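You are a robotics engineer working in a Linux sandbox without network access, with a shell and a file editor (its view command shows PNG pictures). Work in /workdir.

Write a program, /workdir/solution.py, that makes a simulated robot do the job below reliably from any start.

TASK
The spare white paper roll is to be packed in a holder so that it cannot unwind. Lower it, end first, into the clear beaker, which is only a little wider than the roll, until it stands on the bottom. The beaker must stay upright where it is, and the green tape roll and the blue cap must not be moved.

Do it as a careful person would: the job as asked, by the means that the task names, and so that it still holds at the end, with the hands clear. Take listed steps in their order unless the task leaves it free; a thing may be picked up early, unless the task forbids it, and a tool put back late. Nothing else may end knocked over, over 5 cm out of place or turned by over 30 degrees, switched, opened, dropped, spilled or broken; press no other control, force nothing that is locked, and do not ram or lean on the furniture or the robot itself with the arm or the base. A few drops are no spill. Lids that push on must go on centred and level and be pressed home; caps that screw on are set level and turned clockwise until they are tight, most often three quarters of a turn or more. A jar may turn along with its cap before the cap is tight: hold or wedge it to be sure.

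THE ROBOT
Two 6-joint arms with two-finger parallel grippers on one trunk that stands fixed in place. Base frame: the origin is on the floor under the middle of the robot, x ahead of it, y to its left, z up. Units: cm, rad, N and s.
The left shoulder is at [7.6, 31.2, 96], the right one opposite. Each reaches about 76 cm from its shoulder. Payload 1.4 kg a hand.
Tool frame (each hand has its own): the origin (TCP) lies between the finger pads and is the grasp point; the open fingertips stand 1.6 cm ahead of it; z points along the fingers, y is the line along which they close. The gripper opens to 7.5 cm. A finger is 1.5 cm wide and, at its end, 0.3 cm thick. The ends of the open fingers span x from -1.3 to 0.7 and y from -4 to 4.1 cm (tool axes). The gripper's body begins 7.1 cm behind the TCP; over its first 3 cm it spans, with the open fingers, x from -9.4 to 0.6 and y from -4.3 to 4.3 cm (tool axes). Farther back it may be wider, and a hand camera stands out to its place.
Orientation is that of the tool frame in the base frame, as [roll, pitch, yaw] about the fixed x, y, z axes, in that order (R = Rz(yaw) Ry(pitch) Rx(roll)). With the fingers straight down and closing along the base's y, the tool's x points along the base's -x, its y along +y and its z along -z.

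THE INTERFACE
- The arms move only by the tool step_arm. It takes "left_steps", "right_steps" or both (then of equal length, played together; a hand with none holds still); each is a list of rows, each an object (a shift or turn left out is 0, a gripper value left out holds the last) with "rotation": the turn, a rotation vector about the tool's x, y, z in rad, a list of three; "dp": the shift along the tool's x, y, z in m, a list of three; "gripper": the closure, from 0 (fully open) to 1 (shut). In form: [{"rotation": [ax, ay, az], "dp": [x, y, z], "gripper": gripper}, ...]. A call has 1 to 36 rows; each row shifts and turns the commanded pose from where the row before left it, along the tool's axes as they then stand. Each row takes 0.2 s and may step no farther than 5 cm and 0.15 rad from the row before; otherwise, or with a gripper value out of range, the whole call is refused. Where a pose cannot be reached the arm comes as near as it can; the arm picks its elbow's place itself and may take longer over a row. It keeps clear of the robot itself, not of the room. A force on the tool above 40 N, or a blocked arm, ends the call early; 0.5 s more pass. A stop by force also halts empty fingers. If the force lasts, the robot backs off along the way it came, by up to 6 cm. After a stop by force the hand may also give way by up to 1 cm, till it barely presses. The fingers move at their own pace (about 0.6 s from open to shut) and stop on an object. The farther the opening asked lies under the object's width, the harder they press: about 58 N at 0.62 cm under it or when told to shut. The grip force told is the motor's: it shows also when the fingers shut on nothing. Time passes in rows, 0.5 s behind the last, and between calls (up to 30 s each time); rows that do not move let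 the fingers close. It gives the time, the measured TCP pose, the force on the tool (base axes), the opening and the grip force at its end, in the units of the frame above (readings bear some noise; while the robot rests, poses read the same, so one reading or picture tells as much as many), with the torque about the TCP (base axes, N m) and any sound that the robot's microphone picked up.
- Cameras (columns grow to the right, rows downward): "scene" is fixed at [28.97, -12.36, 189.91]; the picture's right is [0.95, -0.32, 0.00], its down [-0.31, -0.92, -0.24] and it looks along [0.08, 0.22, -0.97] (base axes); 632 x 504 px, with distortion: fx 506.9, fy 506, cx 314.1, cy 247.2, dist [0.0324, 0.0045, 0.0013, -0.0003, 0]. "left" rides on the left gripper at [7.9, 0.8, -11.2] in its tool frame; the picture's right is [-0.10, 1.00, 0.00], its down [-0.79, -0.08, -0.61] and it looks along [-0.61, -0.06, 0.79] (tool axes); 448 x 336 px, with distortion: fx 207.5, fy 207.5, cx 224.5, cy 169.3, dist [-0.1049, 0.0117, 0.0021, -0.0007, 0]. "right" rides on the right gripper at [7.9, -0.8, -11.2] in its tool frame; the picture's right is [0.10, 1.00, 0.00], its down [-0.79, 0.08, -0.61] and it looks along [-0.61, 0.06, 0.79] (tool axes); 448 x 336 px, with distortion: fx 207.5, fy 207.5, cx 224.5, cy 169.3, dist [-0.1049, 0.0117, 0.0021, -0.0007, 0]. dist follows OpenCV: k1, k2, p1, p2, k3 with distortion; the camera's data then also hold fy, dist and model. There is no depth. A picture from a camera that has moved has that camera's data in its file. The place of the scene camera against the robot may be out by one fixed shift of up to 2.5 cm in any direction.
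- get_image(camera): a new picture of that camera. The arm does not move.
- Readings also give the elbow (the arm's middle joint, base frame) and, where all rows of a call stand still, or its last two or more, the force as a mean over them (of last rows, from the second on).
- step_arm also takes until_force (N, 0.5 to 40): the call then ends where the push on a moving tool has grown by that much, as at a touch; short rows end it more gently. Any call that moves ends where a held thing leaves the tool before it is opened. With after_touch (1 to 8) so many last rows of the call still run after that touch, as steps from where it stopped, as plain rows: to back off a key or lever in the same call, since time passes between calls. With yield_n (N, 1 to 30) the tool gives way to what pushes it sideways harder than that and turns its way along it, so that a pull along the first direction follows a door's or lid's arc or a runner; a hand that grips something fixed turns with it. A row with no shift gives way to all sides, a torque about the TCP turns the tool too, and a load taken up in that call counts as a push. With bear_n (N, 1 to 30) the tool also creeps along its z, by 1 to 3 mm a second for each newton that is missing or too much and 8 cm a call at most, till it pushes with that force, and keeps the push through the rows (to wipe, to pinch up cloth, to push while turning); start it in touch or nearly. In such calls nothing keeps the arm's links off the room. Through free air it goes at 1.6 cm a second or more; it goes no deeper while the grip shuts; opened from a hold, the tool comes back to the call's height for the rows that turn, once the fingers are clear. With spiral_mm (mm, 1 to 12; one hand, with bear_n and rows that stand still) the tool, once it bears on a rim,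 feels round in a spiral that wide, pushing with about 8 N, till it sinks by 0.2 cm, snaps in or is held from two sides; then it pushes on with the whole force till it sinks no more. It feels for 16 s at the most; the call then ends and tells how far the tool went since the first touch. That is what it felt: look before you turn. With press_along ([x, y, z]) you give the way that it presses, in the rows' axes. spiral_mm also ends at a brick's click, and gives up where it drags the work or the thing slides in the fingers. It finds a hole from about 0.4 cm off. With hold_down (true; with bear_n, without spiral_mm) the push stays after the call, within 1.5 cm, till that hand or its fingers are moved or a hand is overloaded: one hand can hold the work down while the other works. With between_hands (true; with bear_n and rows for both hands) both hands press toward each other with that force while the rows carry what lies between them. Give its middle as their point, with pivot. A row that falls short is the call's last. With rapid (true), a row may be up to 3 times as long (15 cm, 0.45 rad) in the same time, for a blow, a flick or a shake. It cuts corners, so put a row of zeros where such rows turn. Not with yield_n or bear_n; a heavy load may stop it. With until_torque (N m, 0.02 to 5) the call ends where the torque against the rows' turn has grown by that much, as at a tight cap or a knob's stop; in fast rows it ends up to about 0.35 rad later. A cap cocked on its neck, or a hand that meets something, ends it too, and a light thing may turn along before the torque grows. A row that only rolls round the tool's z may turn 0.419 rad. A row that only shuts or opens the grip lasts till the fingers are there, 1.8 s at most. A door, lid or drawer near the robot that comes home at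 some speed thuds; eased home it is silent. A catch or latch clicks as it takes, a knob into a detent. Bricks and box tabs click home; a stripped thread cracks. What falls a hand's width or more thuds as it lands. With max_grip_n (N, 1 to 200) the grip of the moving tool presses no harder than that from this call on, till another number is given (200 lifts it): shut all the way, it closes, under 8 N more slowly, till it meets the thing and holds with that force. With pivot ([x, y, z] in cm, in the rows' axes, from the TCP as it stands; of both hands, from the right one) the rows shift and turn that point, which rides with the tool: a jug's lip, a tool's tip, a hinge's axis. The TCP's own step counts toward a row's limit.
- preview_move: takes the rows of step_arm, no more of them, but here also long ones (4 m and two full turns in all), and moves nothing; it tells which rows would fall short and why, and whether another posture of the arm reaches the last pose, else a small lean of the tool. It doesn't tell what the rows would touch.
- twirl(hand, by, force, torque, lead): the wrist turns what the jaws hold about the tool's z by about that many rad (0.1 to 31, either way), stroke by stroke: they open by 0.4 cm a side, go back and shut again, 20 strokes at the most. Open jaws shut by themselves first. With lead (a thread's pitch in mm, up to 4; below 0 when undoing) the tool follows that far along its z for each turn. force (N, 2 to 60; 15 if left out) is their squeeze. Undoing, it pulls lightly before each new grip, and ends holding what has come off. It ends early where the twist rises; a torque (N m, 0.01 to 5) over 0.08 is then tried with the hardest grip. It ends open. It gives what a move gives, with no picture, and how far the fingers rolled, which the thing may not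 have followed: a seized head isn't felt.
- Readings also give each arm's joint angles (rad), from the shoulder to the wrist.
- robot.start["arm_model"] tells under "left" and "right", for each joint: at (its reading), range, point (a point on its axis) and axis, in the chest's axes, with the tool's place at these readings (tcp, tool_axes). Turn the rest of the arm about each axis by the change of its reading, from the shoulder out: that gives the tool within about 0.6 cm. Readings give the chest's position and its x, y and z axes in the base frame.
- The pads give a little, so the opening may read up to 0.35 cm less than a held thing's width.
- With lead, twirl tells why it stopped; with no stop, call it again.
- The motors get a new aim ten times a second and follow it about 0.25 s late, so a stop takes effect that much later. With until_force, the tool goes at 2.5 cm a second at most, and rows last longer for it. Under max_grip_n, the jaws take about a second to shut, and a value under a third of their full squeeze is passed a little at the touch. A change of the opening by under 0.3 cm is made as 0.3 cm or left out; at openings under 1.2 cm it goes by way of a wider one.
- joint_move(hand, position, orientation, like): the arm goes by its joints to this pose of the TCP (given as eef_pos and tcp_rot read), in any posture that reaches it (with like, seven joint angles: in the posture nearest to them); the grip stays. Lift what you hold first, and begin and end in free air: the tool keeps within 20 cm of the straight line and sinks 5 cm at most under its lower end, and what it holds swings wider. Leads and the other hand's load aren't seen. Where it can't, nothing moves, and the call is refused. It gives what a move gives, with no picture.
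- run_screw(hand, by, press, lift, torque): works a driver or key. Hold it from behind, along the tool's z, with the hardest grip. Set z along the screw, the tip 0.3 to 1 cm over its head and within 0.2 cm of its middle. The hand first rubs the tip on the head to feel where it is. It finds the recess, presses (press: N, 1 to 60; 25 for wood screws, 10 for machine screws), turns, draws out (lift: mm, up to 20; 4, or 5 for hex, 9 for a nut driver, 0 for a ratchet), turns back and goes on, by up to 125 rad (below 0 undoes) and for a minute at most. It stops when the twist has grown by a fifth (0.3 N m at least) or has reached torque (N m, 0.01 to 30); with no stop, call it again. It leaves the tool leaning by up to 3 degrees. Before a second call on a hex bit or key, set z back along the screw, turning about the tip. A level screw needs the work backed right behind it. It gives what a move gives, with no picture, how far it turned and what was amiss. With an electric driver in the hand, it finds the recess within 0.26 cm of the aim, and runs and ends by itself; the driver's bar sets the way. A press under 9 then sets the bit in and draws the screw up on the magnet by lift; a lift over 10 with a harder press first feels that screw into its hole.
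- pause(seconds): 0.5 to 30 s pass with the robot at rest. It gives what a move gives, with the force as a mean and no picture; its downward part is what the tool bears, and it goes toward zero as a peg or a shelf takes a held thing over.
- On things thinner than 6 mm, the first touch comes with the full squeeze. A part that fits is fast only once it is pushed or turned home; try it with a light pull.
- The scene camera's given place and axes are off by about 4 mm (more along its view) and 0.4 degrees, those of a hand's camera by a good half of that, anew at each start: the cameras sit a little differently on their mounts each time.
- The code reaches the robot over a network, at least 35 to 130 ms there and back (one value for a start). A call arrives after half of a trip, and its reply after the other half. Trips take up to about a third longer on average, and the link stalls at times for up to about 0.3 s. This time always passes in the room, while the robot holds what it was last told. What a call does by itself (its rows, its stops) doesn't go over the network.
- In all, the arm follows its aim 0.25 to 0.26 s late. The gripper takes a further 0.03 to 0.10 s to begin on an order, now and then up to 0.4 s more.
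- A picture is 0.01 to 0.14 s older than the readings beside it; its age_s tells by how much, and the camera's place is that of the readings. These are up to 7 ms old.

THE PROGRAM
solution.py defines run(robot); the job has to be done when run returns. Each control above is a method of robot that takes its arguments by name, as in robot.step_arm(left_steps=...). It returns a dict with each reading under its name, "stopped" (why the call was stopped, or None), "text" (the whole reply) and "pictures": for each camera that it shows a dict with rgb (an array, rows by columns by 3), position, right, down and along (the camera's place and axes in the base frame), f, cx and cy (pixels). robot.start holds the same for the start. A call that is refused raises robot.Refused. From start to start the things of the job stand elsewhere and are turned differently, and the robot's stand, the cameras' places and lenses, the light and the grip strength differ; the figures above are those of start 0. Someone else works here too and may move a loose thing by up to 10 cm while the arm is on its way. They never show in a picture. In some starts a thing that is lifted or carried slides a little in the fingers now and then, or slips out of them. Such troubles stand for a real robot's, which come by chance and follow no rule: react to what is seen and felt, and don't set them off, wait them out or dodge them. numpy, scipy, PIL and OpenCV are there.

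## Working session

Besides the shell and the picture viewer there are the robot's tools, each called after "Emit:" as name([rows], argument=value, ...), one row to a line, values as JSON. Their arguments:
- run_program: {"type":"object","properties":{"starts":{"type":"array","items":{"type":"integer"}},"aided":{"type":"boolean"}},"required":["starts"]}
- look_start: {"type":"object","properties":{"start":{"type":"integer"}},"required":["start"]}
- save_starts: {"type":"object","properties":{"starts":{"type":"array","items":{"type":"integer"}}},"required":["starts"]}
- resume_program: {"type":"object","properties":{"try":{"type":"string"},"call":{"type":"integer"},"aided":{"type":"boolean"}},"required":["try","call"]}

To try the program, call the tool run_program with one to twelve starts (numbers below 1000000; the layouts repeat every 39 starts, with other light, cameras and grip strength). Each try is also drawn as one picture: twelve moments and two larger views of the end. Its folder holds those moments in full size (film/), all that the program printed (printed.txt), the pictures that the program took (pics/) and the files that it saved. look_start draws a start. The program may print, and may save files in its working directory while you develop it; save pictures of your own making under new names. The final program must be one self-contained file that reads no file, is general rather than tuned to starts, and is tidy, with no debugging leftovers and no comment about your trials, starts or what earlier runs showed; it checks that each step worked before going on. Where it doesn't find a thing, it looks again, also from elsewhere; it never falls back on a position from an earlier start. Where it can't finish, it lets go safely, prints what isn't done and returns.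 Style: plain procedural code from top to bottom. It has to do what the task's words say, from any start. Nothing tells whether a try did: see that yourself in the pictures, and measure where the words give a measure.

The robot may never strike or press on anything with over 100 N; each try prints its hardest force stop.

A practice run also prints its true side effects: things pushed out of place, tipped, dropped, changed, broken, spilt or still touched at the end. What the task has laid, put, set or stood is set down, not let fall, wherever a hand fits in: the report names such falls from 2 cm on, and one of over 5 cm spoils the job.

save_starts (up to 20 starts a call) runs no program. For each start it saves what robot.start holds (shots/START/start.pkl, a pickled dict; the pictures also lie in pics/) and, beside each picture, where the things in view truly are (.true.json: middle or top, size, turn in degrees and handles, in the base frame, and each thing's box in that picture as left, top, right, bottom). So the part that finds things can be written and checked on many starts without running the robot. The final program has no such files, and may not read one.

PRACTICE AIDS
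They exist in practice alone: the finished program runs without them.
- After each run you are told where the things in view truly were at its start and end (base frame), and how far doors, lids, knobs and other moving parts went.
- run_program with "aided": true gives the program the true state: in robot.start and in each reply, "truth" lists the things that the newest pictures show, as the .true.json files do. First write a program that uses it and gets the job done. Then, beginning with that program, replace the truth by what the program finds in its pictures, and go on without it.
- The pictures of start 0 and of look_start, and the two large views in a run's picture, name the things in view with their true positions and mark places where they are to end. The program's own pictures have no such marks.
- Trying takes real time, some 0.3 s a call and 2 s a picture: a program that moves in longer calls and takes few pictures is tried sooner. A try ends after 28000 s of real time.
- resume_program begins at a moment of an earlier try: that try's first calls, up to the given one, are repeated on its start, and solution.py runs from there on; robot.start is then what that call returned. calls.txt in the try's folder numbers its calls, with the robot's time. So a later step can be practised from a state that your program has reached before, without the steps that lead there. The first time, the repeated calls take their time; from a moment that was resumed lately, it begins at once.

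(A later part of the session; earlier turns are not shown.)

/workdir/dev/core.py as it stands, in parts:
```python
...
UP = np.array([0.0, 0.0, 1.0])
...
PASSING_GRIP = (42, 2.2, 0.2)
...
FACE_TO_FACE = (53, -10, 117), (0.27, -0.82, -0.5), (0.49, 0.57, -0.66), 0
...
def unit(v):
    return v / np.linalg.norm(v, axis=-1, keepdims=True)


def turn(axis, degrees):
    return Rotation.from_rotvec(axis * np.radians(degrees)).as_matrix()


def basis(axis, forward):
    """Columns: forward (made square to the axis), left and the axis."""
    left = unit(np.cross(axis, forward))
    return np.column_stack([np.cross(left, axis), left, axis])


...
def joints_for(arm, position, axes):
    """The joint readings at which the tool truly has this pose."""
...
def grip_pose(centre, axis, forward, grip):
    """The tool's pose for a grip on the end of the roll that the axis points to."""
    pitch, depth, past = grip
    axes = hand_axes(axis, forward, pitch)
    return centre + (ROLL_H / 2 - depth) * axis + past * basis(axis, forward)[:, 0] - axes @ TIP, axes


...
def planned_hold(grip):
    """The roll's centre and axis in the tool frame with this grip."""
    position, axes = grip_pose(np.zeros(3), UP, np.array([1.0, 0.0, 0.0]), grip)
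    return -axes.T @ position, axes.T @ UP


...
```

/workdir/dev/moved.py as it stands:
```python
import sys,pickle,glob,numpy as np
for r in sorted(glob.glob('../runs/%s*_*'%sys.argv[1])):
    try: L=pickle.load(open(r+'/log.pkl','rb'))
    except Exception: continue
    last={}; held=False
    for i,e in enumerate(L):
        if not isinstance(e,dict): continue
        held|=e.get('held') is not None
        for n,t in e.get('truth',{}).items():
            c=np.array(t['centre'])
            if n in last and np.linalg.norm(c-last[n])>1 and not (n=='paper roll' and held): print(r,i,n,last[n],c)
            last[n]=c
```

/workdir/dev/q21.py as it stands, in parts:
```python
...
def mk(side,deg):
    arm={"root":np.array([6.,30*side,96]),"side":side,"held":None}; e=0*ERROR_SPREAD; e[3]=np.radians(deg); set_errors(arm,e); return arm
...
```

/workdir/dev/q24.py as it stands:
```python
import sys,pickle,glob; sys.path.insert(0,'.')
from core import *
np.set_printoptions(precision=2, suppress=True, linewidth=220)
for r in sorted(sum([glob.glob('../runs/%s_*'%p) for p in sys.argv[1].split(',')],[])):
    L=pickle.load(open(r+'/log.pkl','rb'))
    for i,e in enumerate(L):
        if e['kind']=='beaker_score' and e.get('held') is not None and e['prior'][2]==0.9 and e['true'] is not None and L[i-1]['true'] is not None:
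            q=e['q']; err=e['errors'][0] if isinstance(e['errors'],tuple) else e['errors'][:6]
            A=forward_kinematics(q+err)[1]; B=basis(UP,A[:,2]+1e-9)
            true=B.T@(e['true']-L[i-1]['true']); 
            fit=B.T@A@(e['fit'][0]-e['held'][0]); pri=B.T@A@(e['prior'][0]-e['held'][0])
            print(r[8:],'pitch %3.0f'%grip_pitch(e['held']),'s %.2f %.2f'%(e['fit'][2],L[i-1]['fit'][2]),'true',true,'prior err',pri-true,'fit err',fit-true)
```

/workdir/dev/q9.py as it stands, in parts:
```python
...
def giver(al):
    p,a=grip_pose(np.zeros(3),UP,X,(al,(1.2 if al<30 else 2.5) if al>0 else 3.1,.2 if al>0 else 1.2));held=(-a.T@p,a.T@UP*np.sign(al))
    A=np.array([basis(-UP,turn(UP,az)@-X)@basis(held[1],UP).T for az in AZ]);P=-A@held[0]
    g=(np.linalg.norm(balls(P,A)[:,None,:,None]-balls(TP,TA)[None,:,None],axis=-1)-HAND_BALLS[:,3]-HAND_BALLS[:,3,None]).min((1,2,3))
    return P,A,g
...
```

Emit:
run_program(starts=[3,42,57,50,59,53,43,44,52,56,60,62], aided=true)

```text
start 3: the program ran to its end; ended at 460 s after 165 calls; force stops 0; side effects: none; picture: runs/019_start3/film.png
truly, at the start (base frame, cm): paper roll middle [50.7, 15.8, 92.8], turned -145.0 degrees; lab beaker middle [69.4, 3.3, 94.7], turned 62.0 degrees; insulating tape middle [73.8, 31.9, 90.9], turned 117.0 degrees; cap middle [58.0, 31.8, 91.3], turned -90.0 degrees; blue crate middle [55.5, -48.5, 95.2], turned -90.0 degrees
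truly, at the end (base frame, cm): paper roll middle [60.4, 8.1, 92.8], turned -10.0 degrees; lab beaker middle [69.4, 3.3, 94.7], turned 62.0 degrees; insulating tape middle [73.8, 31.9, 90.9], turned 117.0 degrees; cap middle [58.0, 31.8, 91.3], turned -90.0 degrees; blue crate middle [55.5, -48.5, 95.2], turned -90.0 degrees
  plan (array([ 0.95, -0.3 ,  0.  ]), (50, 2.5, 0.2))
== close_in 163.3 (50, 2.5, 0.2)
== close_in 213.1 (12, 1.2, 0.2)
Trouble: there is no place to look from.
Trouble: there is no place to look from.
Trouble: there is no place to look from.
Not done: the roll doesn't stand in the beaker.

start 42: the program ran to its end; ended at 443 s after 155 calls; force stops 0; side effects: none; picture: runs/019_start42/film.png
truly, at the start (base frame, cm): paper roll middle [50.7, 15.8, 92.8], turned -145.0 degrees; lab beaker middle [69.4, 3.3, 94.7], turned 62.0 degrees; insulating tape middle [73.8, 31.9, 90.9], turned 117.0 degrees; cap middle [58.0, 31.8, 91.3], turned -90.0 degrees; blue crate middle [55.5, -48.5, 95.2], turned -90.0 degrees
truly, at the end (base frame, cm): paper roll middle [59.2, 9.3, 92.8], turned -17.0 degrees; lab beaker middle [69.4, 3.3, 94.7], turned 62.0 degrees; insulating tape middle [73.8, 31.9, 90.9], turned 117.0 degrees; cap middle [58.0, 31.8, 91.3], turned -90.0 degrees; blue crate middle [55.5, -48.5, 95.2], turned -90.0 degrees
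  plan (array([ 0.95, -0.3 ,  0.  ]), (50, 2.5, 0.2))
== close_in 161.1 (50, 2.5, 0.2)
== close_in 205.9 (12, 1.2, 0.2)
Trouble: there is no place to look from.
Trouble: there is no place to look from.
Trouble: there is no place to look from.
Not done: the roll doesn't stand in the beaker.

start 57: the program ran to its end; ended at 439 s after 154 calls; force stops 0; side effects: none; picture: runs/019_start57/film.png
truly, at the start (base frame, cm): paper roll middle [53.9, 12.9, 92.8], turned -42.0 degrees; lab beaker middle [71.4, 1.2, 94.7], turned -145.0 degrees; insulating tape middle [71.5, 29.8, 90.9], turned 15.0 degrees; cap middle [63.0, 23.1, 91.3], turned -90.0 degrees; blue crate middle [60.5, -43.5, 95.2], turned -90.0 degrees
truly, at the end (base frame, cm): paper roll middle [57.6, -0.1, 92.8], turned -128.0 degrees; lab beaker middle [71.4, 1.2, 94.7], turned -145.0 degrees; insulating tape middle [71.5, 29.8, 90.9], turned 15.0 degrees; cap middle [63.0, 23.1, 91.3], turned -90.0 degrees; blue crate middle [60.5, -43.5, 95.2], turned -90.0 degrees
  plan (array([ 0.94, -0.33,  0.  ]), (50, 2.5, 0.2))
== close_in 161.4 (50, 2.5, 0.2)
== close_in 205.9 (10, 1.2, 0.2)
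Trouble: there is no place to look from.
Trouble: there is no place to look from.
Trouble: there is no place to look from.
Not done: the roll doesn't stand in the beaker.

start 50: the program ran to its end; ended at 335 s after 108 calls; force stops 0; side effects: none; picture: runs/019_start50/film.png
truly, at the start (base frame, cm): paper roll middle [65.1, 12.1, 92.8], turned -41.0 degrees; lab beaker middle [71.3, -11.2, 94.7], turned -62.0 degrees; insulating tape middle [77.5, 12.4, 90.9], turned -87.0 degrees; cap middle [68.0, 21.2, 91.3], turned -90.0 degrees
truly, at the end (base frame, cm): paper roll middle [72.0, -11.1, 93.2], turned -146.0 degrees; lab beaker middle [71.9, -10.8, 94.7], turned -70.0 degrees; insulating tape middle [77.5, 12.4, 90.9], turned -87.0 degrees; cap middle [68.0, 21.2, 91.3], turned -90.0 degrees
  plan (array([ 0.95, -0.3 ,  0.  ]), (45, 2.5, 0.2))
== close_in 165.2 (45, 2.5, 0.2)
== close_in 211.2 (16, 1.2, 0.2)
  RELEASE roll-rim [-0.19  0.18 -1.87] tilts 179 0 fall 4.4 meant [-0.03  0.03 -1.82] depth 1.03
Done: the roll stands on the bottom of the beaker.

start 59: the program ran to its end; ended at 591 s after 200 calls; force stops 0; side effects: none; picture: runs/019_start59/film.png
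truly, at the start (base frame, cm): paper roll middle [61.8, 8.4, 92.8], turned 8.0 degrees; lab beaker middle [79.8, -7.6, 94.7], turned 26.0 degrees; insulating tape middle [76.0, 13.9, 90.9], turned 164.0 degrees; cap middle [68.0, 27.7, 91.3], turned -90.0 degrees
truly, at the end (base frame, cm): paper roll middle [59.7, -5.4, 92.8], turned 2.0 degrees; lab beaker middle [79.8, -7.6, 94.7], turned 26.0 degrees; insulating tape middle [76.0, 13.9, 90.9], turned 164.0 degrees; cap middle [68.0, 27.7, 91.3], turned -90.0 degrees
  plan (array([ 0.93, -0.37,  0.  ]), (50, 2.5, 0.2))
== close_in 164.7 (50, 2.5, 0.2)
   !! stopped stopped in row 6 (left hand): the held thing left the tool; the commanded pose is now the measured one
Trouble: the left arm was stopped: stopped in row 6 (left hand): the held thing left the tool; the commanded pose is now the measured one.
  plan (array([ 0.93, -0.37,  0.  ]), (50, 2.5, 0.2))
== close_in 347.7 (50, 2.5, 0.2)
   !! stopped stopped in row 7 (left hand): the held thing left the tool; the commanded pose is now the measured one
Trouble: the left arm was stopped: stopped in row 7 (left hand): the held thing left the tool; the commanded pose is now the measured one.
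  plan (array([ 0.93, -0.38,  0.  ]), (50, 2.5, 0.2))
== close_in 526.0 (50, 2.5, 0.2)
   !! stopped stopped in row 13 (left hand): the held thing left the tool; the commanded pose is now the measured one
   !! sound ['heard: thud']
Trouble: the left arm was stopped: stopped in row 13 (left hand): the held thing left the tool; the commanded pose is now the measured one.
Not done: the roll doesn't stand in the beaker.

start 53: the program ran to its end; ended at 443 s after 155 calls; force stops 0; side effects: none; picture: runs/019_start53/film.png
truly, at the start (base frame, cm): paper roll middle [59.8, 20.6, 92.8], turned 103.0 degrees; lab beaker middle [80.3, -8.6, 94.7], turned -115.0 degrees; insulating tape middle [80.6, 25.4, 90.9], turned 169.0 degrees; cap middle [68.5, 21.5, 91.3], turned -90.0 degrees
truly, at the end (base frame, cm): paper roll middle [67.0, -6.3, 92.8], turned 89.0 degrees; lab beaker middle [80.3, -8.6, 94.7], turned -115.0 degrees; insulating tape middle [80.6, 25.4, 90.9], turned 169.0 degrees; cap middle [68.5, 21.5, 91.3], turned -90.0 degrees; blue crate middle [60.5, -63.5, 95.2], turned -90.0 degrees
  plan (array([ 0.99, -0.17,  0.  ]), (50, 2.5, 0.2))
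== close_in 163.2 (50, 2.5, 0.2)
== close_in 206.4 (2, 1.05, 0.2)
Trouble: there is no place to look from.
Trouble: there is no place to look from.
Trouble: there is no place to look from.
Not done: the roll doesn't stand in the beaker.

start 43: the program ran to its end; ended at 178 s after 67 calls; force stops 0; side effects: none; picture: runs/019_start43/film.png
truly, at the start (base frame, cm): paper roll middle [57.1, 34.0, 92.8], turned 52.0 degrees; lab beaker middle [54.9, 16.1, 94.7], turned 179.0 degrees; insulating tape middle [73.6, 26.3, 90.9], turned -96.0 degrees; cap middle [58.0, 45.0, 91.3], turned -90.0 degrees; blue crate middle [55.5, -48.5, 95.2], turned -90.0 degrees
truly, at the end (base frame, cm): paper roll middle [54.6, 16.2, 93.2], turned 32.0 degrees; lab beaker middle [54.9, 16.1, 94.7], turned 179.0 degrees; insulating tape middle [73.6, 26.3, 90.9], turned -96.0 degrees; cap middle [58.0, 45.0, 91.3], turned -90.0 degrees; blue crate middle [55.5, -48.5, 95.2], turned -90.0 degrees
  plan (array([1.  , 0.08, 0.  ]), (42, 1.2, 0.2))
== close_in 91.9 (42, 1.2, 0.2)
  RELEASE roll-rim [-0.1   0.1  -1.67] tilts 1 0 fall 4.6 meant [-0.05 -0.04 -1.51] depth 1.29
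Done: the roll stands on the bottom of the beaker.

start 44: the program ran to its end; ended at 372 s after 125 calls; force stops 0; side effects: none; picture: runs/019_start44/film.png
truly, at the start (base frame, cm): paper roll middle [56.8, 10.0, 92.8], turned 115.0 degrees; lab beaker middle [63.0, -2.4, 94.7], turned -171.0 degrees; insulating tape middle [80.8, 14.9, 90.9], turned -134.0 degrees; cap middle [63.0, 24.3, 91.3], turned -90.0 degrees; blue crate middle [60.5, -43.5, 95.2], turned -90.0 degrees
truly, at the end (base frame, cm): paper roll middle [62.8, -2.4, 93.2], turned 71.0 degrees; lab beaker middle [63.0, -2.4, 94.7], turned -171.0 degrees; insulating tape middle [80.8, 14.9, 90.9], turned -134.0 degrees; cap middle [63.0, 24.3, 91.3], turned -90.0 degrees; blue crate middle [60.5, -43.5, 95.2], turned -90.0 degrees
  plan (array([ 0.94, -0.35,  0.  ]), (50, 2.5, 0.2))
== close_in 155.8 (50, 2.5, 0.2)
== close_in 202.2 (32, 1.2, 0.2)
   !! stopped stopped in row 25 (left hand): the arm was blocked; the commanded pose is now the measured one
Trouble: the left arm was stopped: stopped in row 25 (left hand): the arm was blocked; the commanded pose is now the measured one.
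  RELEASE roll-rim [-0.    0.03 -1.47] tilts 179 0 fall 4.8 meant [-0.   -0.02 -1.35] depth 1.29
Done: the roll stands on the bottom of the beaker.

start 52: the program ran to its end; ended at 327 s after 110 calls; force stops 0; side effects: none; picture: runs/019_start52/film.png
truly, at the start (base frame, cm): paper roll middle [66.3, 14.5, 92.8], turned -103.0 degrees; lab beaker middle [68.0, -16.9, 94.7], turned -124.0 degrees; insulating tape middle [66.7, 3.7, 90.9], turned -72.0 degrees; cap middle [59.9, 21.5, 91.3], turned -90.0 degrees; blue crate middle [60.5, -63.5, 95.2], turned -90.0 degrees
truly, at the end (base frame, cm): paper roll middle [67.9, -17.0, 93.2], turned -80.0 degrees; lab beaker middle [68.1, -16.8, 94.7], turned -124.0 degrees; insulating tape middle [66.7, 3.7, 90.9], turned -72.0 degrees; cap middle [59.9, 21.5, 91.3], turned -90.0 degrees; blue crate middle [60.5, -63.5, 95.2], turned -90.0 degrees
  plan (array([ 0.97, -0.25,  0.  ]), (45, 2.5, 0.2))
== close_in 159.9 (45, 2.5, 0.2)
== close_in 204.4 (34, 1.2, 0.2)
  RELEASE roll-rim [ 0.01  0.07 -1.37] tilts 179 0 fall 4.9 meant [ 0.02  0.02 -1.18] depth 1.56
Done: the roll stands on the bottom of the beaker.

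start 56: the program ran to its end; ended at 181 s after 66 calls; force stops 0; side effects: none; picture: runs/019_start56/film.png
truly, at the start (base frame, cm): paper roll middle [58.2, 21.4, 92.8], turned -84.0 degrees; lab beaker middle [57.8, 9.8, 94.7], turned -163.0 degrees; insulating tape middle [48.9, 28.5, 90.9], turned 115.0 degrees; cap middle [51.0, 41.5, 91.3], turned -90.0 degrees; blue crate middle [55.5, -43.5, 95.2], turned -90.0 degrees
truly, at the end (base frame, cm): paper roll middle [58.2, 9.3, 93.2], turned -97.0 degrees; lab beaker middle [58.2, 9.4, 94.7], turned -168.0 degrees; insulating tape middle [48.9, 28.5, 90.9], turned 115.0 degrees; cap middle [51.0, 41.5, 91.3], turned -90.0 degrees; blue crate middle [55.5, -43.5, 95.2], turned -90.0 degrees
   !! reach ['right hand out of reach, approached as far as the arm can: row 3 (row 3: joint 4 at its end (1 is at the shoulder); short by 0.9 cm and 
  plan (array([ 0.99, -0.15,  0.  ]), (42, 1.2, 0.2))
== close_in 100.1 (42, 1.2, 0.2)
  RELEASE roll-rim [-0.01 -0.04 -1.77] tilts 2 0 fall 4.5 meant [ 0.   -0.05 -1.68] depth 1.20
Done: the roll stands on the bottom of the beaker.

start 60: the program ran to its end; ended at 496 s after 152 calls; force stops 0; side effects: none; picture: runs/019_start60/film.png
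truly, at the start (base frame, cm): paper roll middle [62.4, 21.1, 92.8], turned -87.0 degrees; lab beaker middle [69.4, -14.1, 94.7], turned 104.0 degrees; insulating tape middle [78.4, 2.7, 90.9], turned 116.0 degrees; cap middle [73.8, 21.5, 91.3], turned -90.0 degrees; blue crate middle [60.5, -63.5, 95.2], turned -90.0 degrees
truly, at the end (base frame, cm): paper roll middle [69.4, -13.9, 93.2], turned -83.0 degrees; lab beaker middle [69.5, -13.9, 94.7], turned 102.0 degrees; insulating tape middle [78.4, 2.7, 90.9], turned 116.0 degrees; cap middle [73.8, 21.5, 91.3], turned -90.0 degrees; blue crate middle [60.5, -63.5, 95.2], turned -90.0 degrees
  plan (array([ 0.98, -0.18,  0.  ]), (50, 2.5, 0.2))
== close_in 163.1 (50, 2.5, 0.2)
   !! stopped stopped in row 7 (left hand): the held thing left the tool; the commanded pose is now the measured one
Trouble: the left arm was stopped: stopped in row 7 (left hand): the held thing left the tool; the commanded pose is now the measured one.
  plan (array([ 0.99, -0.17,  0.  ]), (50, 2.5, 0.2))
== close_in 339.4 (50, 2.5, 0.2)
== close_in 381.9 (28, 1.2, 0.2)
  RELEASE roll-rim [-0.05  0.11 -1.67] tilts 180 0 fall 4.7 meant [-0.06  0.04 -1.54] depth 1.34
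Done: the roll stands on the bottom of the beaker.

start 62: the program ran to its end; ended at 194 s after 70 calls; force stops 0; side effects: none; picture: runs/019_start62/film.png
truly, at the start (base frame, cm): paper roll middle [56.3, 21.9, 92.8], turned -14.0 degrees; lab beaker middle [54.1, -2.2, 94.7], turned -170.0 degrees; insulating tape middle [78.3, 39.3, 90.9], turned 75.0 degrees; cap middle [63.0, 38.6, 91.3], turned -90.0 degrees; blue crate middle [60.5, -53.5, 95.2], turned -90.0 degrees
truly, at the end (base frame, cm): paper roll middle [54.1, -2.2, 93.2], turned -41.0 degrees; lab beaker middle [54.1, -2.2, 94.7], turned -170.0 degrees; insulating tape middle [78.3, 39.3, 90.9], turned 75.0 degrees; cap middle [63.0, 38.6, 91.3], turned -90.0 degrees; blue crate middle [60.5, -53.5, 95.2], turned -90.0 degrees
  plan (array([ 0.99, -0.17,  0.  ]), (42, 1.2, 0.2))
== close_in 99.9 (42, 1.2, 0.2)
  RELEASE roll-rim [ 0.1   0.03 -1.67] tilts 1 0 fall 4.6 meant [ 0.07  0.01 -1.43] depth 1.23
Done: the roll stands on the bottom of the beaker.
```

```bash
cd /workdir/dev; python3 q24.py 019; python3 moved.py 019
```

```text
019_start43 pitch  41 s 2.28 1.58 true [ 0.16  0.16 -3.93] prior err [-0.04 -0.   -0.11] fit err [-0.05  0.03 -0.1 ]
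019_start44 pitch  33 s 1.69 1.26 true [ 0.03 -0.16 -4.33] prior err [-0.05  0.05 -0.09] fit err [-0.1   0.04 -0.07]
019_start50 pitch  15 s 1.56 1.34 true [ 0.33 -0.28 -3.93] prior err [-0.16  0.19 -0.11] fit err [-0.25  0.26  0.15]
019_start52 pitch  36 s 1.62 1.02 true [-0.03 -0.06 -4.53] prior err [-0.01  0.05 -0.08] fit err [-0.04  0.03 -0.1 ]
019_start56 pitch  44 s 2.13 1.57 true [ 0.18  0.11 -4.23] prior err [ 0.01 -0.1  -0.02] fit err [-0.03 -0.11 -0.08]
019_start60 pitch  28 s 1.84 1.36 true [-0.1  -0.19 -4.53] prior err [ 0.12  0.05 -0.02] fit err [-0.08 -0.01  0.09]
019_start62 pitch  44 s 2.16 1.83 true [-0.09  0.14 -4.03] prior err [ 0.07 -0.01 -0.11] fit err [-0.   -0.02 -0.08]
```

```bash
cd /workdir; grep -vE "errors|camera" runs/019_start59/out.txt | grep -A14 "== close_in" | cut -c1-190; grep -n -i "left the tool" -B3 runs/019_start59/calls.txt | cut -c1-200; ls runs/019_start59 runs/019_start59/film
```

```text
== close_in 164.7 (50, 2.5, 0.2)
  settle [58.41  9.86 99.38] [0.2] first [-0.2  -0.06 -0.01] last [-0.2  -0.06 -0.01] F [-2.3  1.5 -2.2] q3 0.94 pitch 50.0
  fit#11 left roll s=2.48 at [62.36  8.3  92.79] moved [-0.02  0.01 -0.06] daxis [-0.02 -0.01 -0.  ] err [ 0.56 -0.1  -0.04]
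  settle [60.21  9.21 97.08] [0.41, 0.12] first [-0.26  0.01  0.32] last [-0.1  -0.06  0.04] F [-8.6  3.1 -1.4] q3 0.88 pitch 50.0
  fit#12 left roll s=2.12 at [62.34  8.16 92.83] moved [-0.04 -0.19 -0.02] daxis [-0.01 -0.   -0.  ] err [ 0.54 -0.24  0.  ]
  settle [62.01  8.51 94.78] [0.13, 0.26, 0.3, 0.17, 0.42, 0.1] first [0.03 0.05 0.12] last [-0.07  0.06 -0.01] F [ 6.2 -1.7  2.1] q3 0.77 pitch 50.0
  fit#13 left roll s=1.70 at [62.38  8.18 92.94] moved [-0.   -0.17  0.09] daxis [ 0. -0. -0.] err [ 0.58 -0.22  0.11]
  opening 6 6.02
  opening 0 5.38
   !! stopped stopped in row 6 (left hand): the held thing left the tool; the commanded pose is now the measured one
Trouble: the left arm was stopped: stopped in row 6 (left hand): the held thing left the tool; the commanded pose is now the measured one.
== withdraw 188.3 
  opening 7.5 7.49
  opening 7.5 7.49
  scan#15 beaker_score [80.72 -7.57 99.5 ] [ 0. -0.  1.] s=1.62 err [ 0.74 -0.06 -0.  ]
--
== close_in 347.7 (50, 2.5, 0.2)
  settle [58.16  9.82 99.38] [0.31] first [-0.17 -0.14 -0.21] last [-0.17 -0.14 -0.21] F [ 2.6 -0.2  0.5] q3 0.94 pitch 50.0
  fit#25 left roll s=2.43 at [62.03  8.09 92.9 ] moved [-0.09 -0.15  0.05] daxis [-0.01 -0.01 -0.  ] err [ 0.43 -0.21  0.07]
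  settle [59.95  9.05 97.08] [0.21] first [-0.12  0.03  0.17] last [-0.12  0.03  0.17] F [-7.4  3.  -1.9] q3 0.89 pitch 50.0
  fit#26 left roll s=2.21 at [62.1   8.12 92.92] moved [-0.02 -0.06  0.07] daxis [-0.01 -0.   -0.  ] err [ 0.5  -0.18  0.09]
  settle [61.76  8.33 94.78] [0.22, 0.16, 0.27, 0.14, 0.12] first [0.14 0.04 0.16] last [ 0.05 -0.09  0.06] F [-2.7  1.5  0.3] q3 0.77 pitch 50.0
  fit#27 left roll s=1.62 at [62.11  8.   92.93] moved [-0.02 -0.17  0.08] daxis [ 0.   -0.01 -0.  ] err [ 0.51 -0.3   0.1 ]
  opening 6 5.98
  opening 0 5.34
   !! stopped stopped in row 7 (left hand): the held thing left the tool; the commanded pose is now the measured one
Trouble: the left arm was stopped: stopped in row 7 (left hand): the held thing left the tool; the commanded pose is now the measured one.
== withdraw 368.8 
  opening 7.5 7.49
  opening 7.5 7.49
  scan#29 beaker_score [80.72 -7.57 99.5 ] [ 0. -0.  1.] s=1.63 err [ 0.74 -0.06 -0.  ]
--
== close_in 526.0 (50, 2.5, 0.2)
  settle [57.13  9.78 99.38] [0.27] first [-0.09 -0.16 -0.21] last [-0.09 -0.16 -0.21] F [ 6.7 -3.1  2.3] q3 1.02 pitch 50.0
  fit#39 left roll s=2.43 at [61.06  8.06 93.  ] moved [-0.02 -0.11  0.15] daxis [-0.01 -0.01 -0.  ] err [ 0.36 -0.14  0.17]
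  settle [58.96  9.   97.08] [0.14] first [0.02 0.06 0.12] last [0.02 0.06 0.12] F [ 1.7 -0.9  0.8] q3 0.98 pitch 50.0
  fit#40 left roll s=2.13 at [61.21  8.07 92.85] moved [ 0.09 -0.05 -0.  ] daxis [-0.01 -0.   -0.  ] err [ 0.51 -0.13  0.02]
  settle [60.78  8.28 94.78] [0.12, 0.1] first [-0.1  -0.01  0.07] last [-0.02  0.01  0.1 ] F [-7.4  3.  -0.6] q3 0.88 pitch 50.0
  fit#41 left roll s=1.68 at [61.14  8.01 92.92] moved [-0.01 -0.11  0.07] daxis [-0.   -0.01 -0.  ] err [ 0.44 -0.19  0.09]
  opening 6 6.02
  opening 0 5.38
  fit#42 left roll s=1.51 at [ 60.21   8.57 104.4 ] moved [ 0.05 -0.05  0.06] daxis [ 0.02 -0.01  0.  ] err [ 0.71  0.07 -0.03]
  held left [ 0.89 -0.02  1.7 ] pitch 48.9 depth 2.55 w 5.38 t 543.3
== hand_over 543.3 
   !! stopped stopped in row 13 (left hand): the held thing left the tool; the commanded pose is now the measured one
   !! sound ['heard: thud']
Trouble: the left arm was stopped: stopped in row 13 (left hand): the held thing left the tool; the commanded pose is now the measured one.
runs/019_start59:
calls.txt
film
film.png
log.pkl
out.txt
pics
printed.txt
solution.py

runs/019_start59/film:
00_0s.png
01_24s.png
02_49s.png
03_97s.png
04_128s.png
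05_174s.png
06_210s.png
07_254s.png
08_325s.png
09_394s.png
10_475s.png
11_591s.png
```

View /workdir/runs/019_start59/film.png

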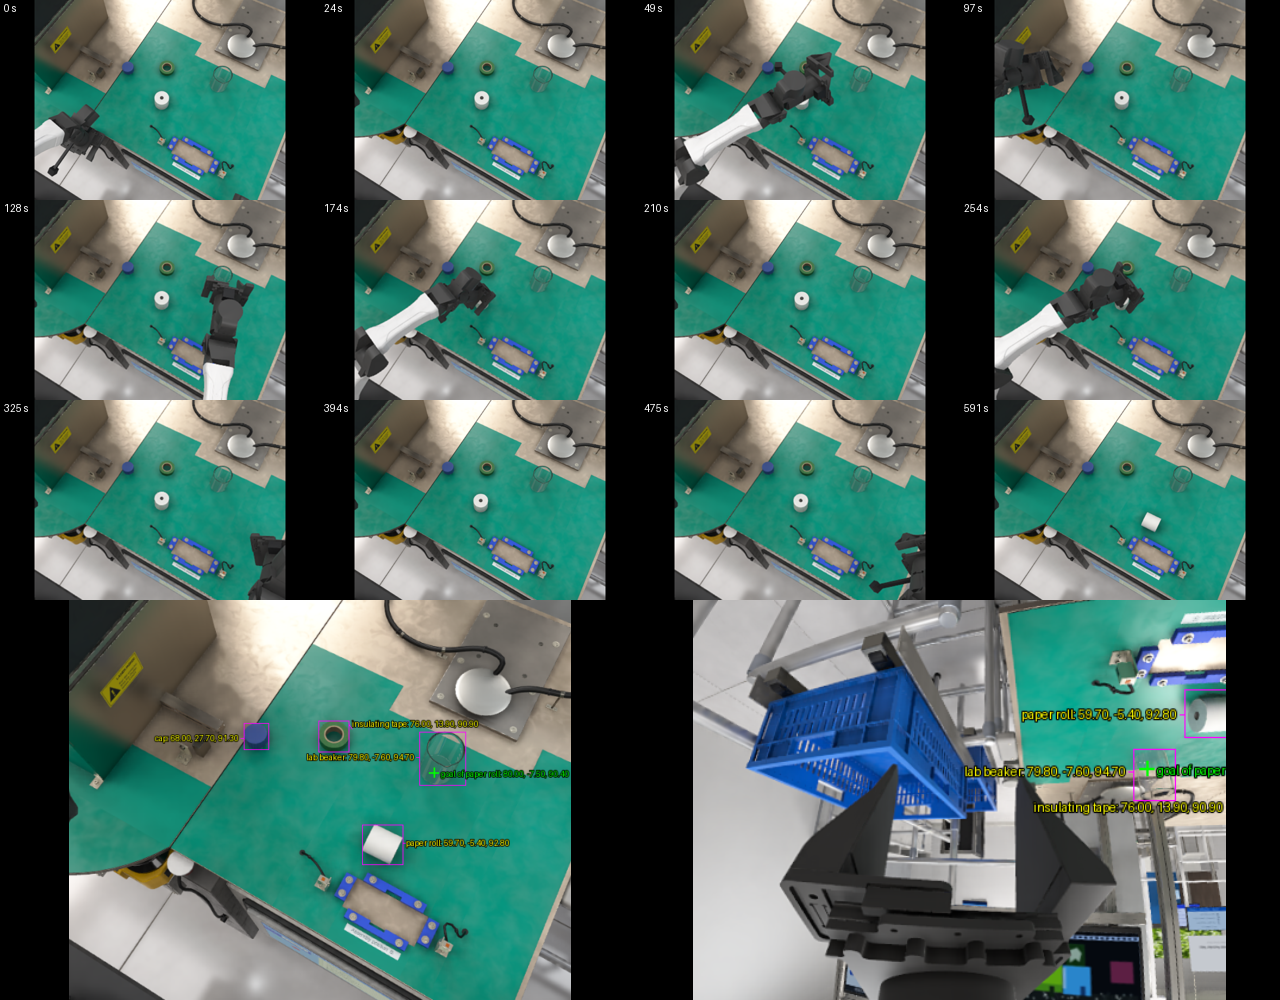

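```bash
cd /workdir/dev; cat > slides.py <<'EOF'
import sys,glob,re,numpy as np
np.set_printoptions(precision=2, suppress=True, linewidth=220)
for r in sorted(sum([glob.glob('../runs/%s_*'%p) for p in sys.argv[1].split(',')],[])):
    last={}; out=[]; stage=''; n=0
    for l in open(r+'/out.txt'):
        if l.startswith('=='):
            stage=l.split()[1]
            if stage=='close_in': n+=1; g=l.split(' ',3)[3].strip()
        if 'opening 7.5' in l and stage=='withdraw': pass
        if 'opening 0 ' in l: fresh=True
        m=re.match(r'  held (\w+) \[(.*)\] pitch (\S+) depth (\S+) w (\S+)',l)
        if m:
            c=np.array(m[2].split(),float); k=(m[1],n if m[1] not in last or fresh and (n==1 or stage!='close_in' or True) else last[m[1]][3])
            if m[1] in last and not fresh and (np.linalg.norm(c-last[m[1]][0])>.27): out.append(f"{m[1]} {stage} d={c-last[m[1]][0]} pitch {last[m[1]][1]}->{m[3]} depth {last[m[1]][2]}->{m[4]}")
            if fresh: out.append(f"[{g} -> {c} {m[3]} {m[4]}]") if abs(float(m[4])-eval(g)[1])>.27 else None
            last[m[1]]=(c,m[3],m[4],n); fresh=False
        if 'left the tool' in l and 'Trouble' not in l: out.append(f'LOST {stage} {g} '+re.search(r'row \d+',l)[0])
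    if out: print(r[8:],*out,sep='\n     ')
EOF
python3 slides.py 014,015,016,018,019; cd ..; grep -vE "errors|camera" runs/019_start44/out.txt | sed -n '/== hand_over/,/== survey/p' | cut -c1-190; grep -n -B6 -A2 "blocked" runs/019_start44/calls.txt | cut -c1-220
```

```text
== hand_over 175.8 
  fit#15 left roll s=1.97 at [ 50.55  -8.76 115.83] moved [-0.01 -0.02 -0.02] daxis [-0.02 -0.02  0.03] err [-0.25  0.14 -1.9 ]
  held left [ 0.92 -0.02  1.78] pitch 49.2 depth 2.47 w 5.34 t 188.4
  fit#16 right roll s=2.25 at [ 50.32  -8.29 115.43] moved [-0.22  0.47 -0.4 ] daxis [-0.02 -0.02  0.02] err [-0.28  0.61 -0.2 ]
== close_in 202.2 (32, 1.2, 0.2)
  settle [ 49.23 -16.74 116.14] [0.12] first [ 0.08 -0.04 -0.08] last [ 0.08 -0.04 -0.08] F [ 6.6 -4.1  2.4] q3 1.21 pitch 16.2
  fit#17 right roll s=1.88 at [ 50.32  -8.22 115.41] moved [-0.    0.07 -0.02] daxis [-0.01 -0.01  0.  ] err [-0.28  0.78 -0.22]
  settle [ 49.98 -13.9  115.3 ] [0.15] first [-0.02 -0.05  0.14] last [-0.02 -0.05  0.14] F [ 4.6 -1.6  1. ] q3 1.33 pitch 16.3
  fit#18 right roll s=1.67 at [ 50.43  -8.14 115.42] moved [0.1  0.09 0.  ] daxis [ 0.01  0.03 -0.03] err [-0.17  0.86 -0.11]
  settle [ 50.87 -11.02 114.42] [0.18, 0.33, 0.4, 0.18, 0.17, 0.08] first [-0.15  0.02 -0.1 ] last [-0.01  0.03 -0.07] F [ 4.6 -0.7  1.2] q3 1.38 pitch 15.5
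  fit#19 right roll s=1.60 at [ 50.32  -8.32 115.46] moved [-0.1  -0.19  0.04] daxis [-0.01 -0.01  0.01] err [-0.28  0.68 -0.07]
  settle [ 50.76 -11.22 114.47] [0.33, 0.13, 0.13, 0.04] first [ 0.06 -0.1  -0.31] last [ 0.02 -0.02 -0.02] F [-6.2 -0.3 -2.2] q3 1.38 pitch 15.7
  fit#20 right roll s=1.57 at [ 50.36  -8.34 115.35] moved [ 0.04 -0.01 -0.11] daxis [-0.   -0.    0.01] err [-0.24  0.66 -0.08]
  opening 6 6.01
  opening 0 5.34
  opening 7.5 7.45
   !! stopped stopped in row 25 (left hand): the arm was blocked; the commanded pose is now the measured one
Trouble: the left arm was stopped: stopped in row 25 (left hand): the arm was blocked; the commanded pose is now the measured one.
== withdraw 237.2 
  opening 7.5 7.45
  scan#22 beaker_score [62.44 -2.07 99.5 ] [0. 0. 1.] s=1.59 err [-0.37  0.36 -0.  ]
== survey 274.5 Traceback (most recent call last):
  File "/workdir/dev/slides.py", line 8, in <module>
    if stage=='close_in': n+=1; g=l.split(' ',3)[3].strip()
                                  ~~~~~~~~~~~~~~^^^
IndexError: list index out of range
```

```bash
cd /workdir/dev; python3 slides.py 015,016,018,019; cd ..; grep -vE "camera" runs/019_start44/out.txt | sed -n '1,/== hand_over/p' | cut -c1-190; sed -n 62,80p runs/019_start44/calls.txt | cut -c1-220
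```

```text
  scan#1 beaker_score [62.44 -2.07 99.5 ] [0. 0. 1.] s=1.59 err [-0.36  0.36 -0.  ]
  scan#3 roll_score [56.44 10.37 92.85] [-0.  0.  1.] s=3.17 err [-0.36  0.37  0.02]
== survey 22.6 
  fit#5 left beak s=2.56 at [64.5  -0.67 96.66] moved [ 2.05  1.4  -2.84] daxis [ 0.07 -0.1  -0.01] err [ 1.69  1.77 -2.84]
     errors [-0.01 -0.27 -0.09 -6.28 -0.15 -1.66] drift [-3.    0.16  0.39] origin [-0.75  0.03  0.  ] thing [62.55 -2.07 99.5 ]
  fit#6 left beak s=2.94 at [62.17 -2.3  99.1 ] moved [-0.38 -0.23 -0.4 ] daxis [-0.02 -0.04 -0.  ] err [-0.63  0.13 -0.4 ]
     errors [-0.   -0.29 -0.12 -6.91  0.01 -3.47] drift [-3.29  0.27  0.42] origin [-0.36  0.35  0.  ] thing [62.49 -2.12 99.5 ]
== survey 62.7 
  fit#7 left roll s=2.56 at [56.36 10.67 92.51] moved [-0.08  0.3  -0.34] daxis [ 0.01 -0.01 -0.  ] err [-0.44  0.67 -0.32]
     errors [ 0.   -0.25 -0.12 -7.17 -0.25 -3.45] drift [-3.4   0.35  0.44] origin [-0.29  0.38  0.  ] thing [56.29 10.76 92.85]
  fit#8 left roll s=2.93 at [56.17 10.2  92.93] moved [-0.11 -0.56  0.08] daxis [-0.01 -0.   -0.  ] err [-0.63  0.2   0.1 ]
     errors [ 0.   -0.2  -0.12 -7.27 -0.34 -3.48] drift [-3.44  0.38  0.47] origin [-0.28  0.42  0.  ] thing [56.3  10.31 92.85]
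  plan (array([ 0.94, -0.35,  0.  ]), (50, 2.5, 0.2))
== survey 102.7 
  fit#9 right beak s=2.24 at [62.69 -2.17 99.6 ] moved [ 0.2  -0.04  0.1 ] daxis [ 0.   -0.02 -0.  ] err [-0.12  0.26  0.1 ]
     errors [ 0.02 -0.   -0.    0.19 -0.15 -0.75] drift [-0.19  0.1   0.1 ] origin [-0.26  0.17  0.  ] thing [62.48 -2.09 99.5 ]
  fit#10 right beak s=1.90 at [62.63 -2.29 99.46] moved [ 0.15 -0.2  -0.04] daxis [-0.03 -0.02 -0.  ] err [-0.17  0.14 -0.04]
     errors [ 0.02  0.03  0.    0.1  -0.29 -0.83] drift [-0.22  0.15  0.16] origin [-0.39  0.24  0.  ] thing [62.5 -2.1 99.5]
== pick 144.8 
== close_in 155.8 (50, 2.5, 0.2)
  settle [52.31 11.82 99.38] [0.27] first [-0.03 -0.12 -0.24] last [-0.03 -0.12 -0.24] F [ 6.9 -2.2  1. ] q3 1.13 pitch 50.0
  fit#11 left roll s=2.57 at [56.29 10.38 92.88] moved [-0.01  0.07  0.03] daxis [-0.01  0.01 -0.  ] err [-0.51  0.38  0.05]
     errors [-0.   -0.21 -0.13 -7.16 -0.29 -3.45] drift [-3.4   0.36  0.48] origin [-0.3  0.4  0. ] thing [56.29 10.36 92.85]
  settle [54.1  11.19 97.08] [0.41] first [-0.29 -0.1  -0.26] last [-0.29 -0.1  -0.26] F [-6.4  2.5 -1.4] q3 1.10 pitch 50.0
  fit#12 left roll s=2.26 at [56.39 10.28 92.82] moved [ 0.11 -0.07 -0.03] daxis [-0.  0. -0.] err [-0.41  0.28 -0.01]
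     errors [-0.01 -0.17 -0.13 -7.26 -0.38 -3.4 ] drift [-3.44  0.4   0.5 ] origin [-0.27  0.41  0.  ] thing [56.32 10.33 92.85]
  settle [55.94 10.47 94.78] [0.17, 0.2, 0.23, 0.08] first [-0.13 -0.09 -0.06] last [-0.05 -0.06  0.02] F [ 6.7 -3.4  0.6] q3 1.01 pitch 50.0
  fit#13 left roll s=1.86 at [56.26 10.22 92.81] moved [-0.06 -0.11 -0.04] daxis [-0. -0. -0.] err [-0.54  0.22 -0.02]
     errors [-0.01 -0.24 -0.13 -7.14 -0.8  -3.17] drift [-3.4   0.5   0.48] origin [-0.22  0.38  0.  ] thing [56.31 10.27 92.85]
  opening 6 6.01
  opening 0 5.34
  fit#14 left roll s=1.67 at [ 55.31  10.9  104.76] moved [ 0.01 -0.03  0.05] daxis [-0.02  0.01 -0.01] err [-0.39  0.4   0.03]
  held left [ 0.91 -0.02  1.76] pitch 51.4 depth 2.50 w 5.34 t 175.8
== hand_over 175.8 
62 207.2 s get_image
63 211.6 s step_arm
64 211.6 s get_image
65 215.6 s step_arm
66 216.6 s step_arm
67 217.6 s step_arm
68 218.5 s step_arm
69 219.5 s step_arm
70 220.6 s step_arm
71 220.7 s get_image
72 223.1 s step_arm
73 224.0 s step_arm
74 225.2 s step_arm
75 226.1 s step_arm
76 226.2 s get_image
77 228.8 s step_arm
78 229.9 s step_arm
79 231.1 s step_arm
80 237.2 s step_armTraceback (most recent call last):
  File "/workdir/dev/slides.py", line 15, in <module>
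    if fresh: out.append(f"[{g} -> {c} {m[3]} {m[4]}]") if abs(float(m[4])-eval(g)[1])>.27 else None
                                                                           ~~~~^^^
  File "<string>", line 0
    
SyntaxError: invalid syntax
```

View /workdir/runs/019_start44/film.png

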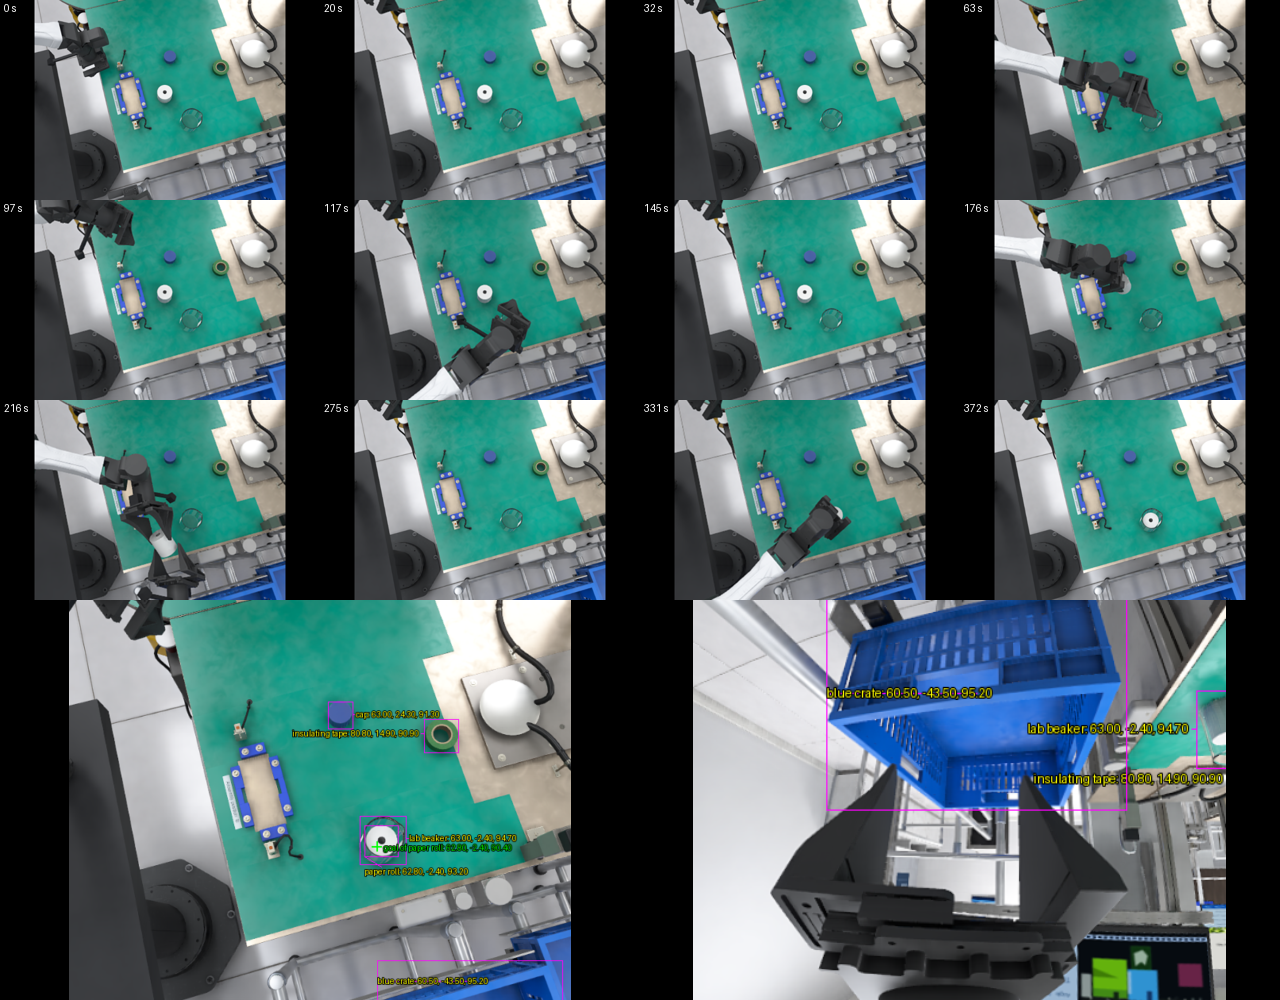

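```bash
cd /workdir/dev; python3 slides.py 016,018,019; cat q18.py; cat > q27.py <<'EOF'
import sys; sys.path.insert(0,'.')
from core import *
from q21 import mk
np.set_printoptions(precision=2, suppress=True, linewidth=220)
def poses(giver,taker,held,grip,mode,shift=0):
    *place,twist=mode; centre,axis,forward=np.array(place)*[1,giver["side"],1]; centre=centre+shift
    axes=basis(-unit(axis),turn(unit(axis),twist*giver["side"])@-forward)@basis(held[1],UP).T
    g=(centre-axes@held[0],axes); t=grip_pose(centre,unit(axis),forward,grip)
    return g,t,axis
if __name__=="__main__":
  for deg in (0,-4,-7,5):
    G,T=mk(1,deg),mk(-1,deg)
    for gg in ((50,2.5,.2),(37,1.7,.2),(60,2.5,.2)):
        g,t,ax=poses(G,T,planned_hold(gg),(20,1.2,.2),FACE_TO_FACE); print(deg,'giver',gg,joints_for(G,*g),'back',joints_for(G,g[0]-6.5*g[1][:,2],g[1]))
    for tg in ((2,1.05,.2),(34,1.2,.2),PASSING_GRIP):
        g,t,ax=poses(G,T,planned_hold(gg),tg,FACE_TO_FACE); print(deg,'taker',tg,joints_for(T,*t),'back',joints_for(T,t[0]-6*t[1][:,2]+2*ax,t[1]))
EOF
python3 q27.py
```

```text
016_start7
     [(41, 2.2, 0.2) -> [ 1.02 -0.03  1.62] 40.8 2.48]
     LOST close_in (41, 2.2, 0.2) row 6
     [(41, 2.2, 0.2) -> [1.04 0.03 1.43] 48.3 2.65]
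     left close_in d=[ 0.03 -0.06  0.35] pitch 48.3->40.9 depth 2.65->2.34
018_start20
     [(2, 1.05, -0.8) -> [ 1.04 -0.01  1.76] 47.0 2.40]
     [(2, 1.05, -0.8) -> [3.07 0.1  2.31] -10.6 0.51]
     right close_in d=[-0.7  -0.08 -0.17] pitch -10.6->-0.3 depth 0.51->1.03
018_start30
     [(50, 2.5, 0.2) -> [ 1.22 -0.01  1.86] 50.1 2.22]
     left close_in d=[ 0.44 -0.02  0.31] pitch 50.1->47.3 depth 2.22->1.68
019_start3
     right survey d=[0.15 0.   0.62] pitch 14.0->21.6 depth 1.28->0.97
019_start42
     [(12, 1.2, 0.2) -> [2.74 0.04 1.08] 11.0 0.80]
019_start52
     [(34, 1.2, 0.2) -> [1.65 0.03 2.39] 35.8 1.50]
019_start53
     right survey d=[ 0.15  0.01 -0.23] pitch -0.6->-11.1 depth 0.87->0.64
019_start59
     LOST close_in (50, 2.5, 0.2) row 6
     LOST close_in (50, 2.5, 0.2) row 7
     LOST hand_over (50, 2.5, 0.2) row 13
019_start60
     LOST close_in (50, 2.5, 0.2) row 7
import sys;sys.path.insert(0,'.')
src=open('q8.py').read().split("axis,forward=")[0].replace("'dev'","'.'"); exec(src)
ts=np.linspace(0,1,40)
def clipq(q): return np.clip(q,LOWEST,HIGHEST)
for name,(c,axis,fw,tw),GG,TG in (("face",([53,-10,117],unit(np.array([.27,-.82,-.5])),np.array([.49,.57,-.66]),0),((58,2.5,.2),(50,2.5,.2),(41,2.2,.2),(36,1.7,.2)),((2,1.05,-.3),(20,1.2,.2),(32,1.2,.2),(40,2.2,.2))),
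     ("gen",([52,24,113],unit(np.array([.12,-.97,.22])),np.array([.94,.19,.29]),105),((32,1.7,.2),(10,1.2,.2),(-25,3.1,1.2),(-45,3.1,1.2)),((45,2.2,.2),))):
  c=np.array(c,float);R=np.array([[*c,3.6]]); print(name)
  for gg in GG:
    h=planned_hold(gg);h=(h[0],h[1]*np.sign(gg[0]));ax=basis(-axis,turn(axis,tw)@-fw)@basis(h[1],UP).T;gp=c-ax@h[0];gq=joints_for(G,gp,ax)
    p,a=grip_pose(c,axis,fw,TG[0]);tq=joints_for(T,p,a)
    print(' giver',gg,end=' ')
    for e,d in((0,5),(0,7),(3,4),(2,6)):
        P=gp-e*axis-d*ax[:,2];q2=clipq(joints_for(G,P,ax))
        print((e,d),'room %.2f gap %.1f'%(joint_room(G,P,ax),min(gap(body(G,q2+(restq(G)-q2)*t),np.vstack([body(T,tq),R])) for t in ts)),end=' | ')
    print()
  h=planned_hold(GG[1]);ax=basis(-axis,turn(axis,tw)@-fw)@basis(h[1],UP).T;gq=joints_for(G,c-ax@h[0],ax)
  for tg in TG:
    p,a=grip_pose(c,axis,fw,tg); print(' taker',tg,end=' ')
    for e,d in((0,6),(0,8),(2,6),(2,7),(4,6)):
        P=p+e*axis-d*a[:,2];sq=clipq(joints_for(T,P,a))
        print((e,d),'room %.2f gap %.1f/%.1f'%(joint_room(T,P,a),*(lambda g:(min(g),g[-1]))([gap(body(T,restq(T)+(sq-restq(T))*t),np.vstack([body(G,gq),R])) for t in ts])),end=' | ')
    print()
0 giver (50, 2.5, 0.2) [-0.43  0.68  1.01 -0.25 -1.25  0.47] back [-0.3   0.6   1.18 -0.42 -1.37  0.38]
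0 giver (37, 1.7, 0.2) [-0.4   0.93  0.89 -1.23 -1.29 -0.35] back [-0.28  1.1   0.68 -1.62 -1.34 -0.79]
0 giver (60, 2.5, 0.2) [-0.46  0.68  0.79  0.33 -1.11  0.8 ] back [-0.34  0.57  0.93  0.39 -1.23  0.89]
0 taker (2, 1.05, 0.2) [0.09 0.44 0.93 1.08 0.58 1.74] back [-0.04  0.42  0.81  1.29  0.66  1.62]
0 taker (34, 1.2, 0.2) [0.   0.54 1.13 0.71 1.19 1.75] back [-0.16  0.68  0.82  1.28  1.28  1.34]
0 taker (42, 2.2, 0.2) [0.02 0.55 1.21 0.48 1.31 1.89] back [-0.14  0.79  0.7   1.38  1.41  1.24]
-4 giver (50, 2.5, 0.2) [-0.42  0.77  0.86 -0.13 -1.26  0.46] back [-0.29  0.68  1.05 -0.32 -1.38  0.37]
-4 giver (37, 1.7, 0.2) [-0.39  1.19  0.4  -0.96 -1.3  -0.38] back [-0.27  1.25  0.4  -1.46 -1.34 -0.83]
-4 giver (60, 2.5, 0.2) [-0.45  0.88  0.42  0.58 -1.12  0.81] back [-0.33  0.68  0.75  0.53 -1.24  0.9 ]
-4 taker (2, 1.05, 0.2) [0.09 0.53 0.79 1.2  0.58 1.74] back [-0.03  0.53  0.65  1.41  0.66  1.62]
-4 taker (34, 1.2, 0.2) [0.   0.63 0.99 0.83 1.19 1.75] back [-0.15  0.84  0.54  1.45  1.28  1.36]
-4 taker (42, 2.2, 0.2) [0.02 0.63 1.08 0.59 1.31 1.89] back [-0.14  0.96  0.4   1.56  1.41  1.27]
-7 giver (50, 2.5, 0.2) [-0.41  1.01  0.4   0.14 -1.27  0.46] back [-0.29  0.77  0.91 -0.21 -1.39  0.36]
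-7 giver (37, 1.7, 0.2) [-0.38  1.21  0.4  -0.95 -1.3  -0.41] back [-0.26  1.26  0.4  -1.44 -1.34 -0.86]
-7 giver (60, 2.5, 0.2) [-0.44  0.91  0.4   0.63 -1.13  0.82] back [-0.32  0.86  0.4   0.76 -1.25  0.91]
-7 taker (2, 1.05, 0.2) [0.09 0.74 0.4  1.43 0.58 1.74] back [-0.03  0.67  0.4   1.57  0.66  1.62]
-7 taker (34, 1.2, 0.2) [0.   0.73 0.82 0.95 1.19 1.75] back [-0.15  0.92  0.4   1.54  1.27  1.37]
-7 taker (42, 2.2, 0.2) [0.01 0.72 0.94 0.7  1.32 1.89] back [-0.14  0.98  0.4   1.57  1.41  1.29]
5 giver (50, 2.5, 0.2) [-0.45  0.59  1.13 -0.37 -1.23  0.47] back [-0.32  0.51  1.29 -0.51 -1.36  0.4 ]
5 giver (37, 1.7, 0.2) [-0.41  0.82  1.08 -1.34 -1.28 -0.3 ] back [-0.29  0.95  0.94 -1.77 -1.34 -0.74]
5 giver (60, 2.5, 0.2) [-0.48  0.58  0.93  0.19 -1.09  0.79] back [-0.35  0.47  1.05  0.26 -1.22  0.88]
5 taker (2, 1.05, 0.2) [0.1  0.34 1.04 0.97 0.57 1.75] back [-0.04  0.33  0.92  1.19  0.66  1.62]
5 taker (34, 1.2, 0.2) [0.   0.45 1.24 0.6  1.19 1.75] back [-0.17  0.58  0.95  1.18  1.28  1.32]
5 taker (42, 2.2, 0.2) [0.02 0.46 1.32 0.37 1.31 1.89] back [-0.15  0.69  0.85  1.29  1.41  1.2 ]
```

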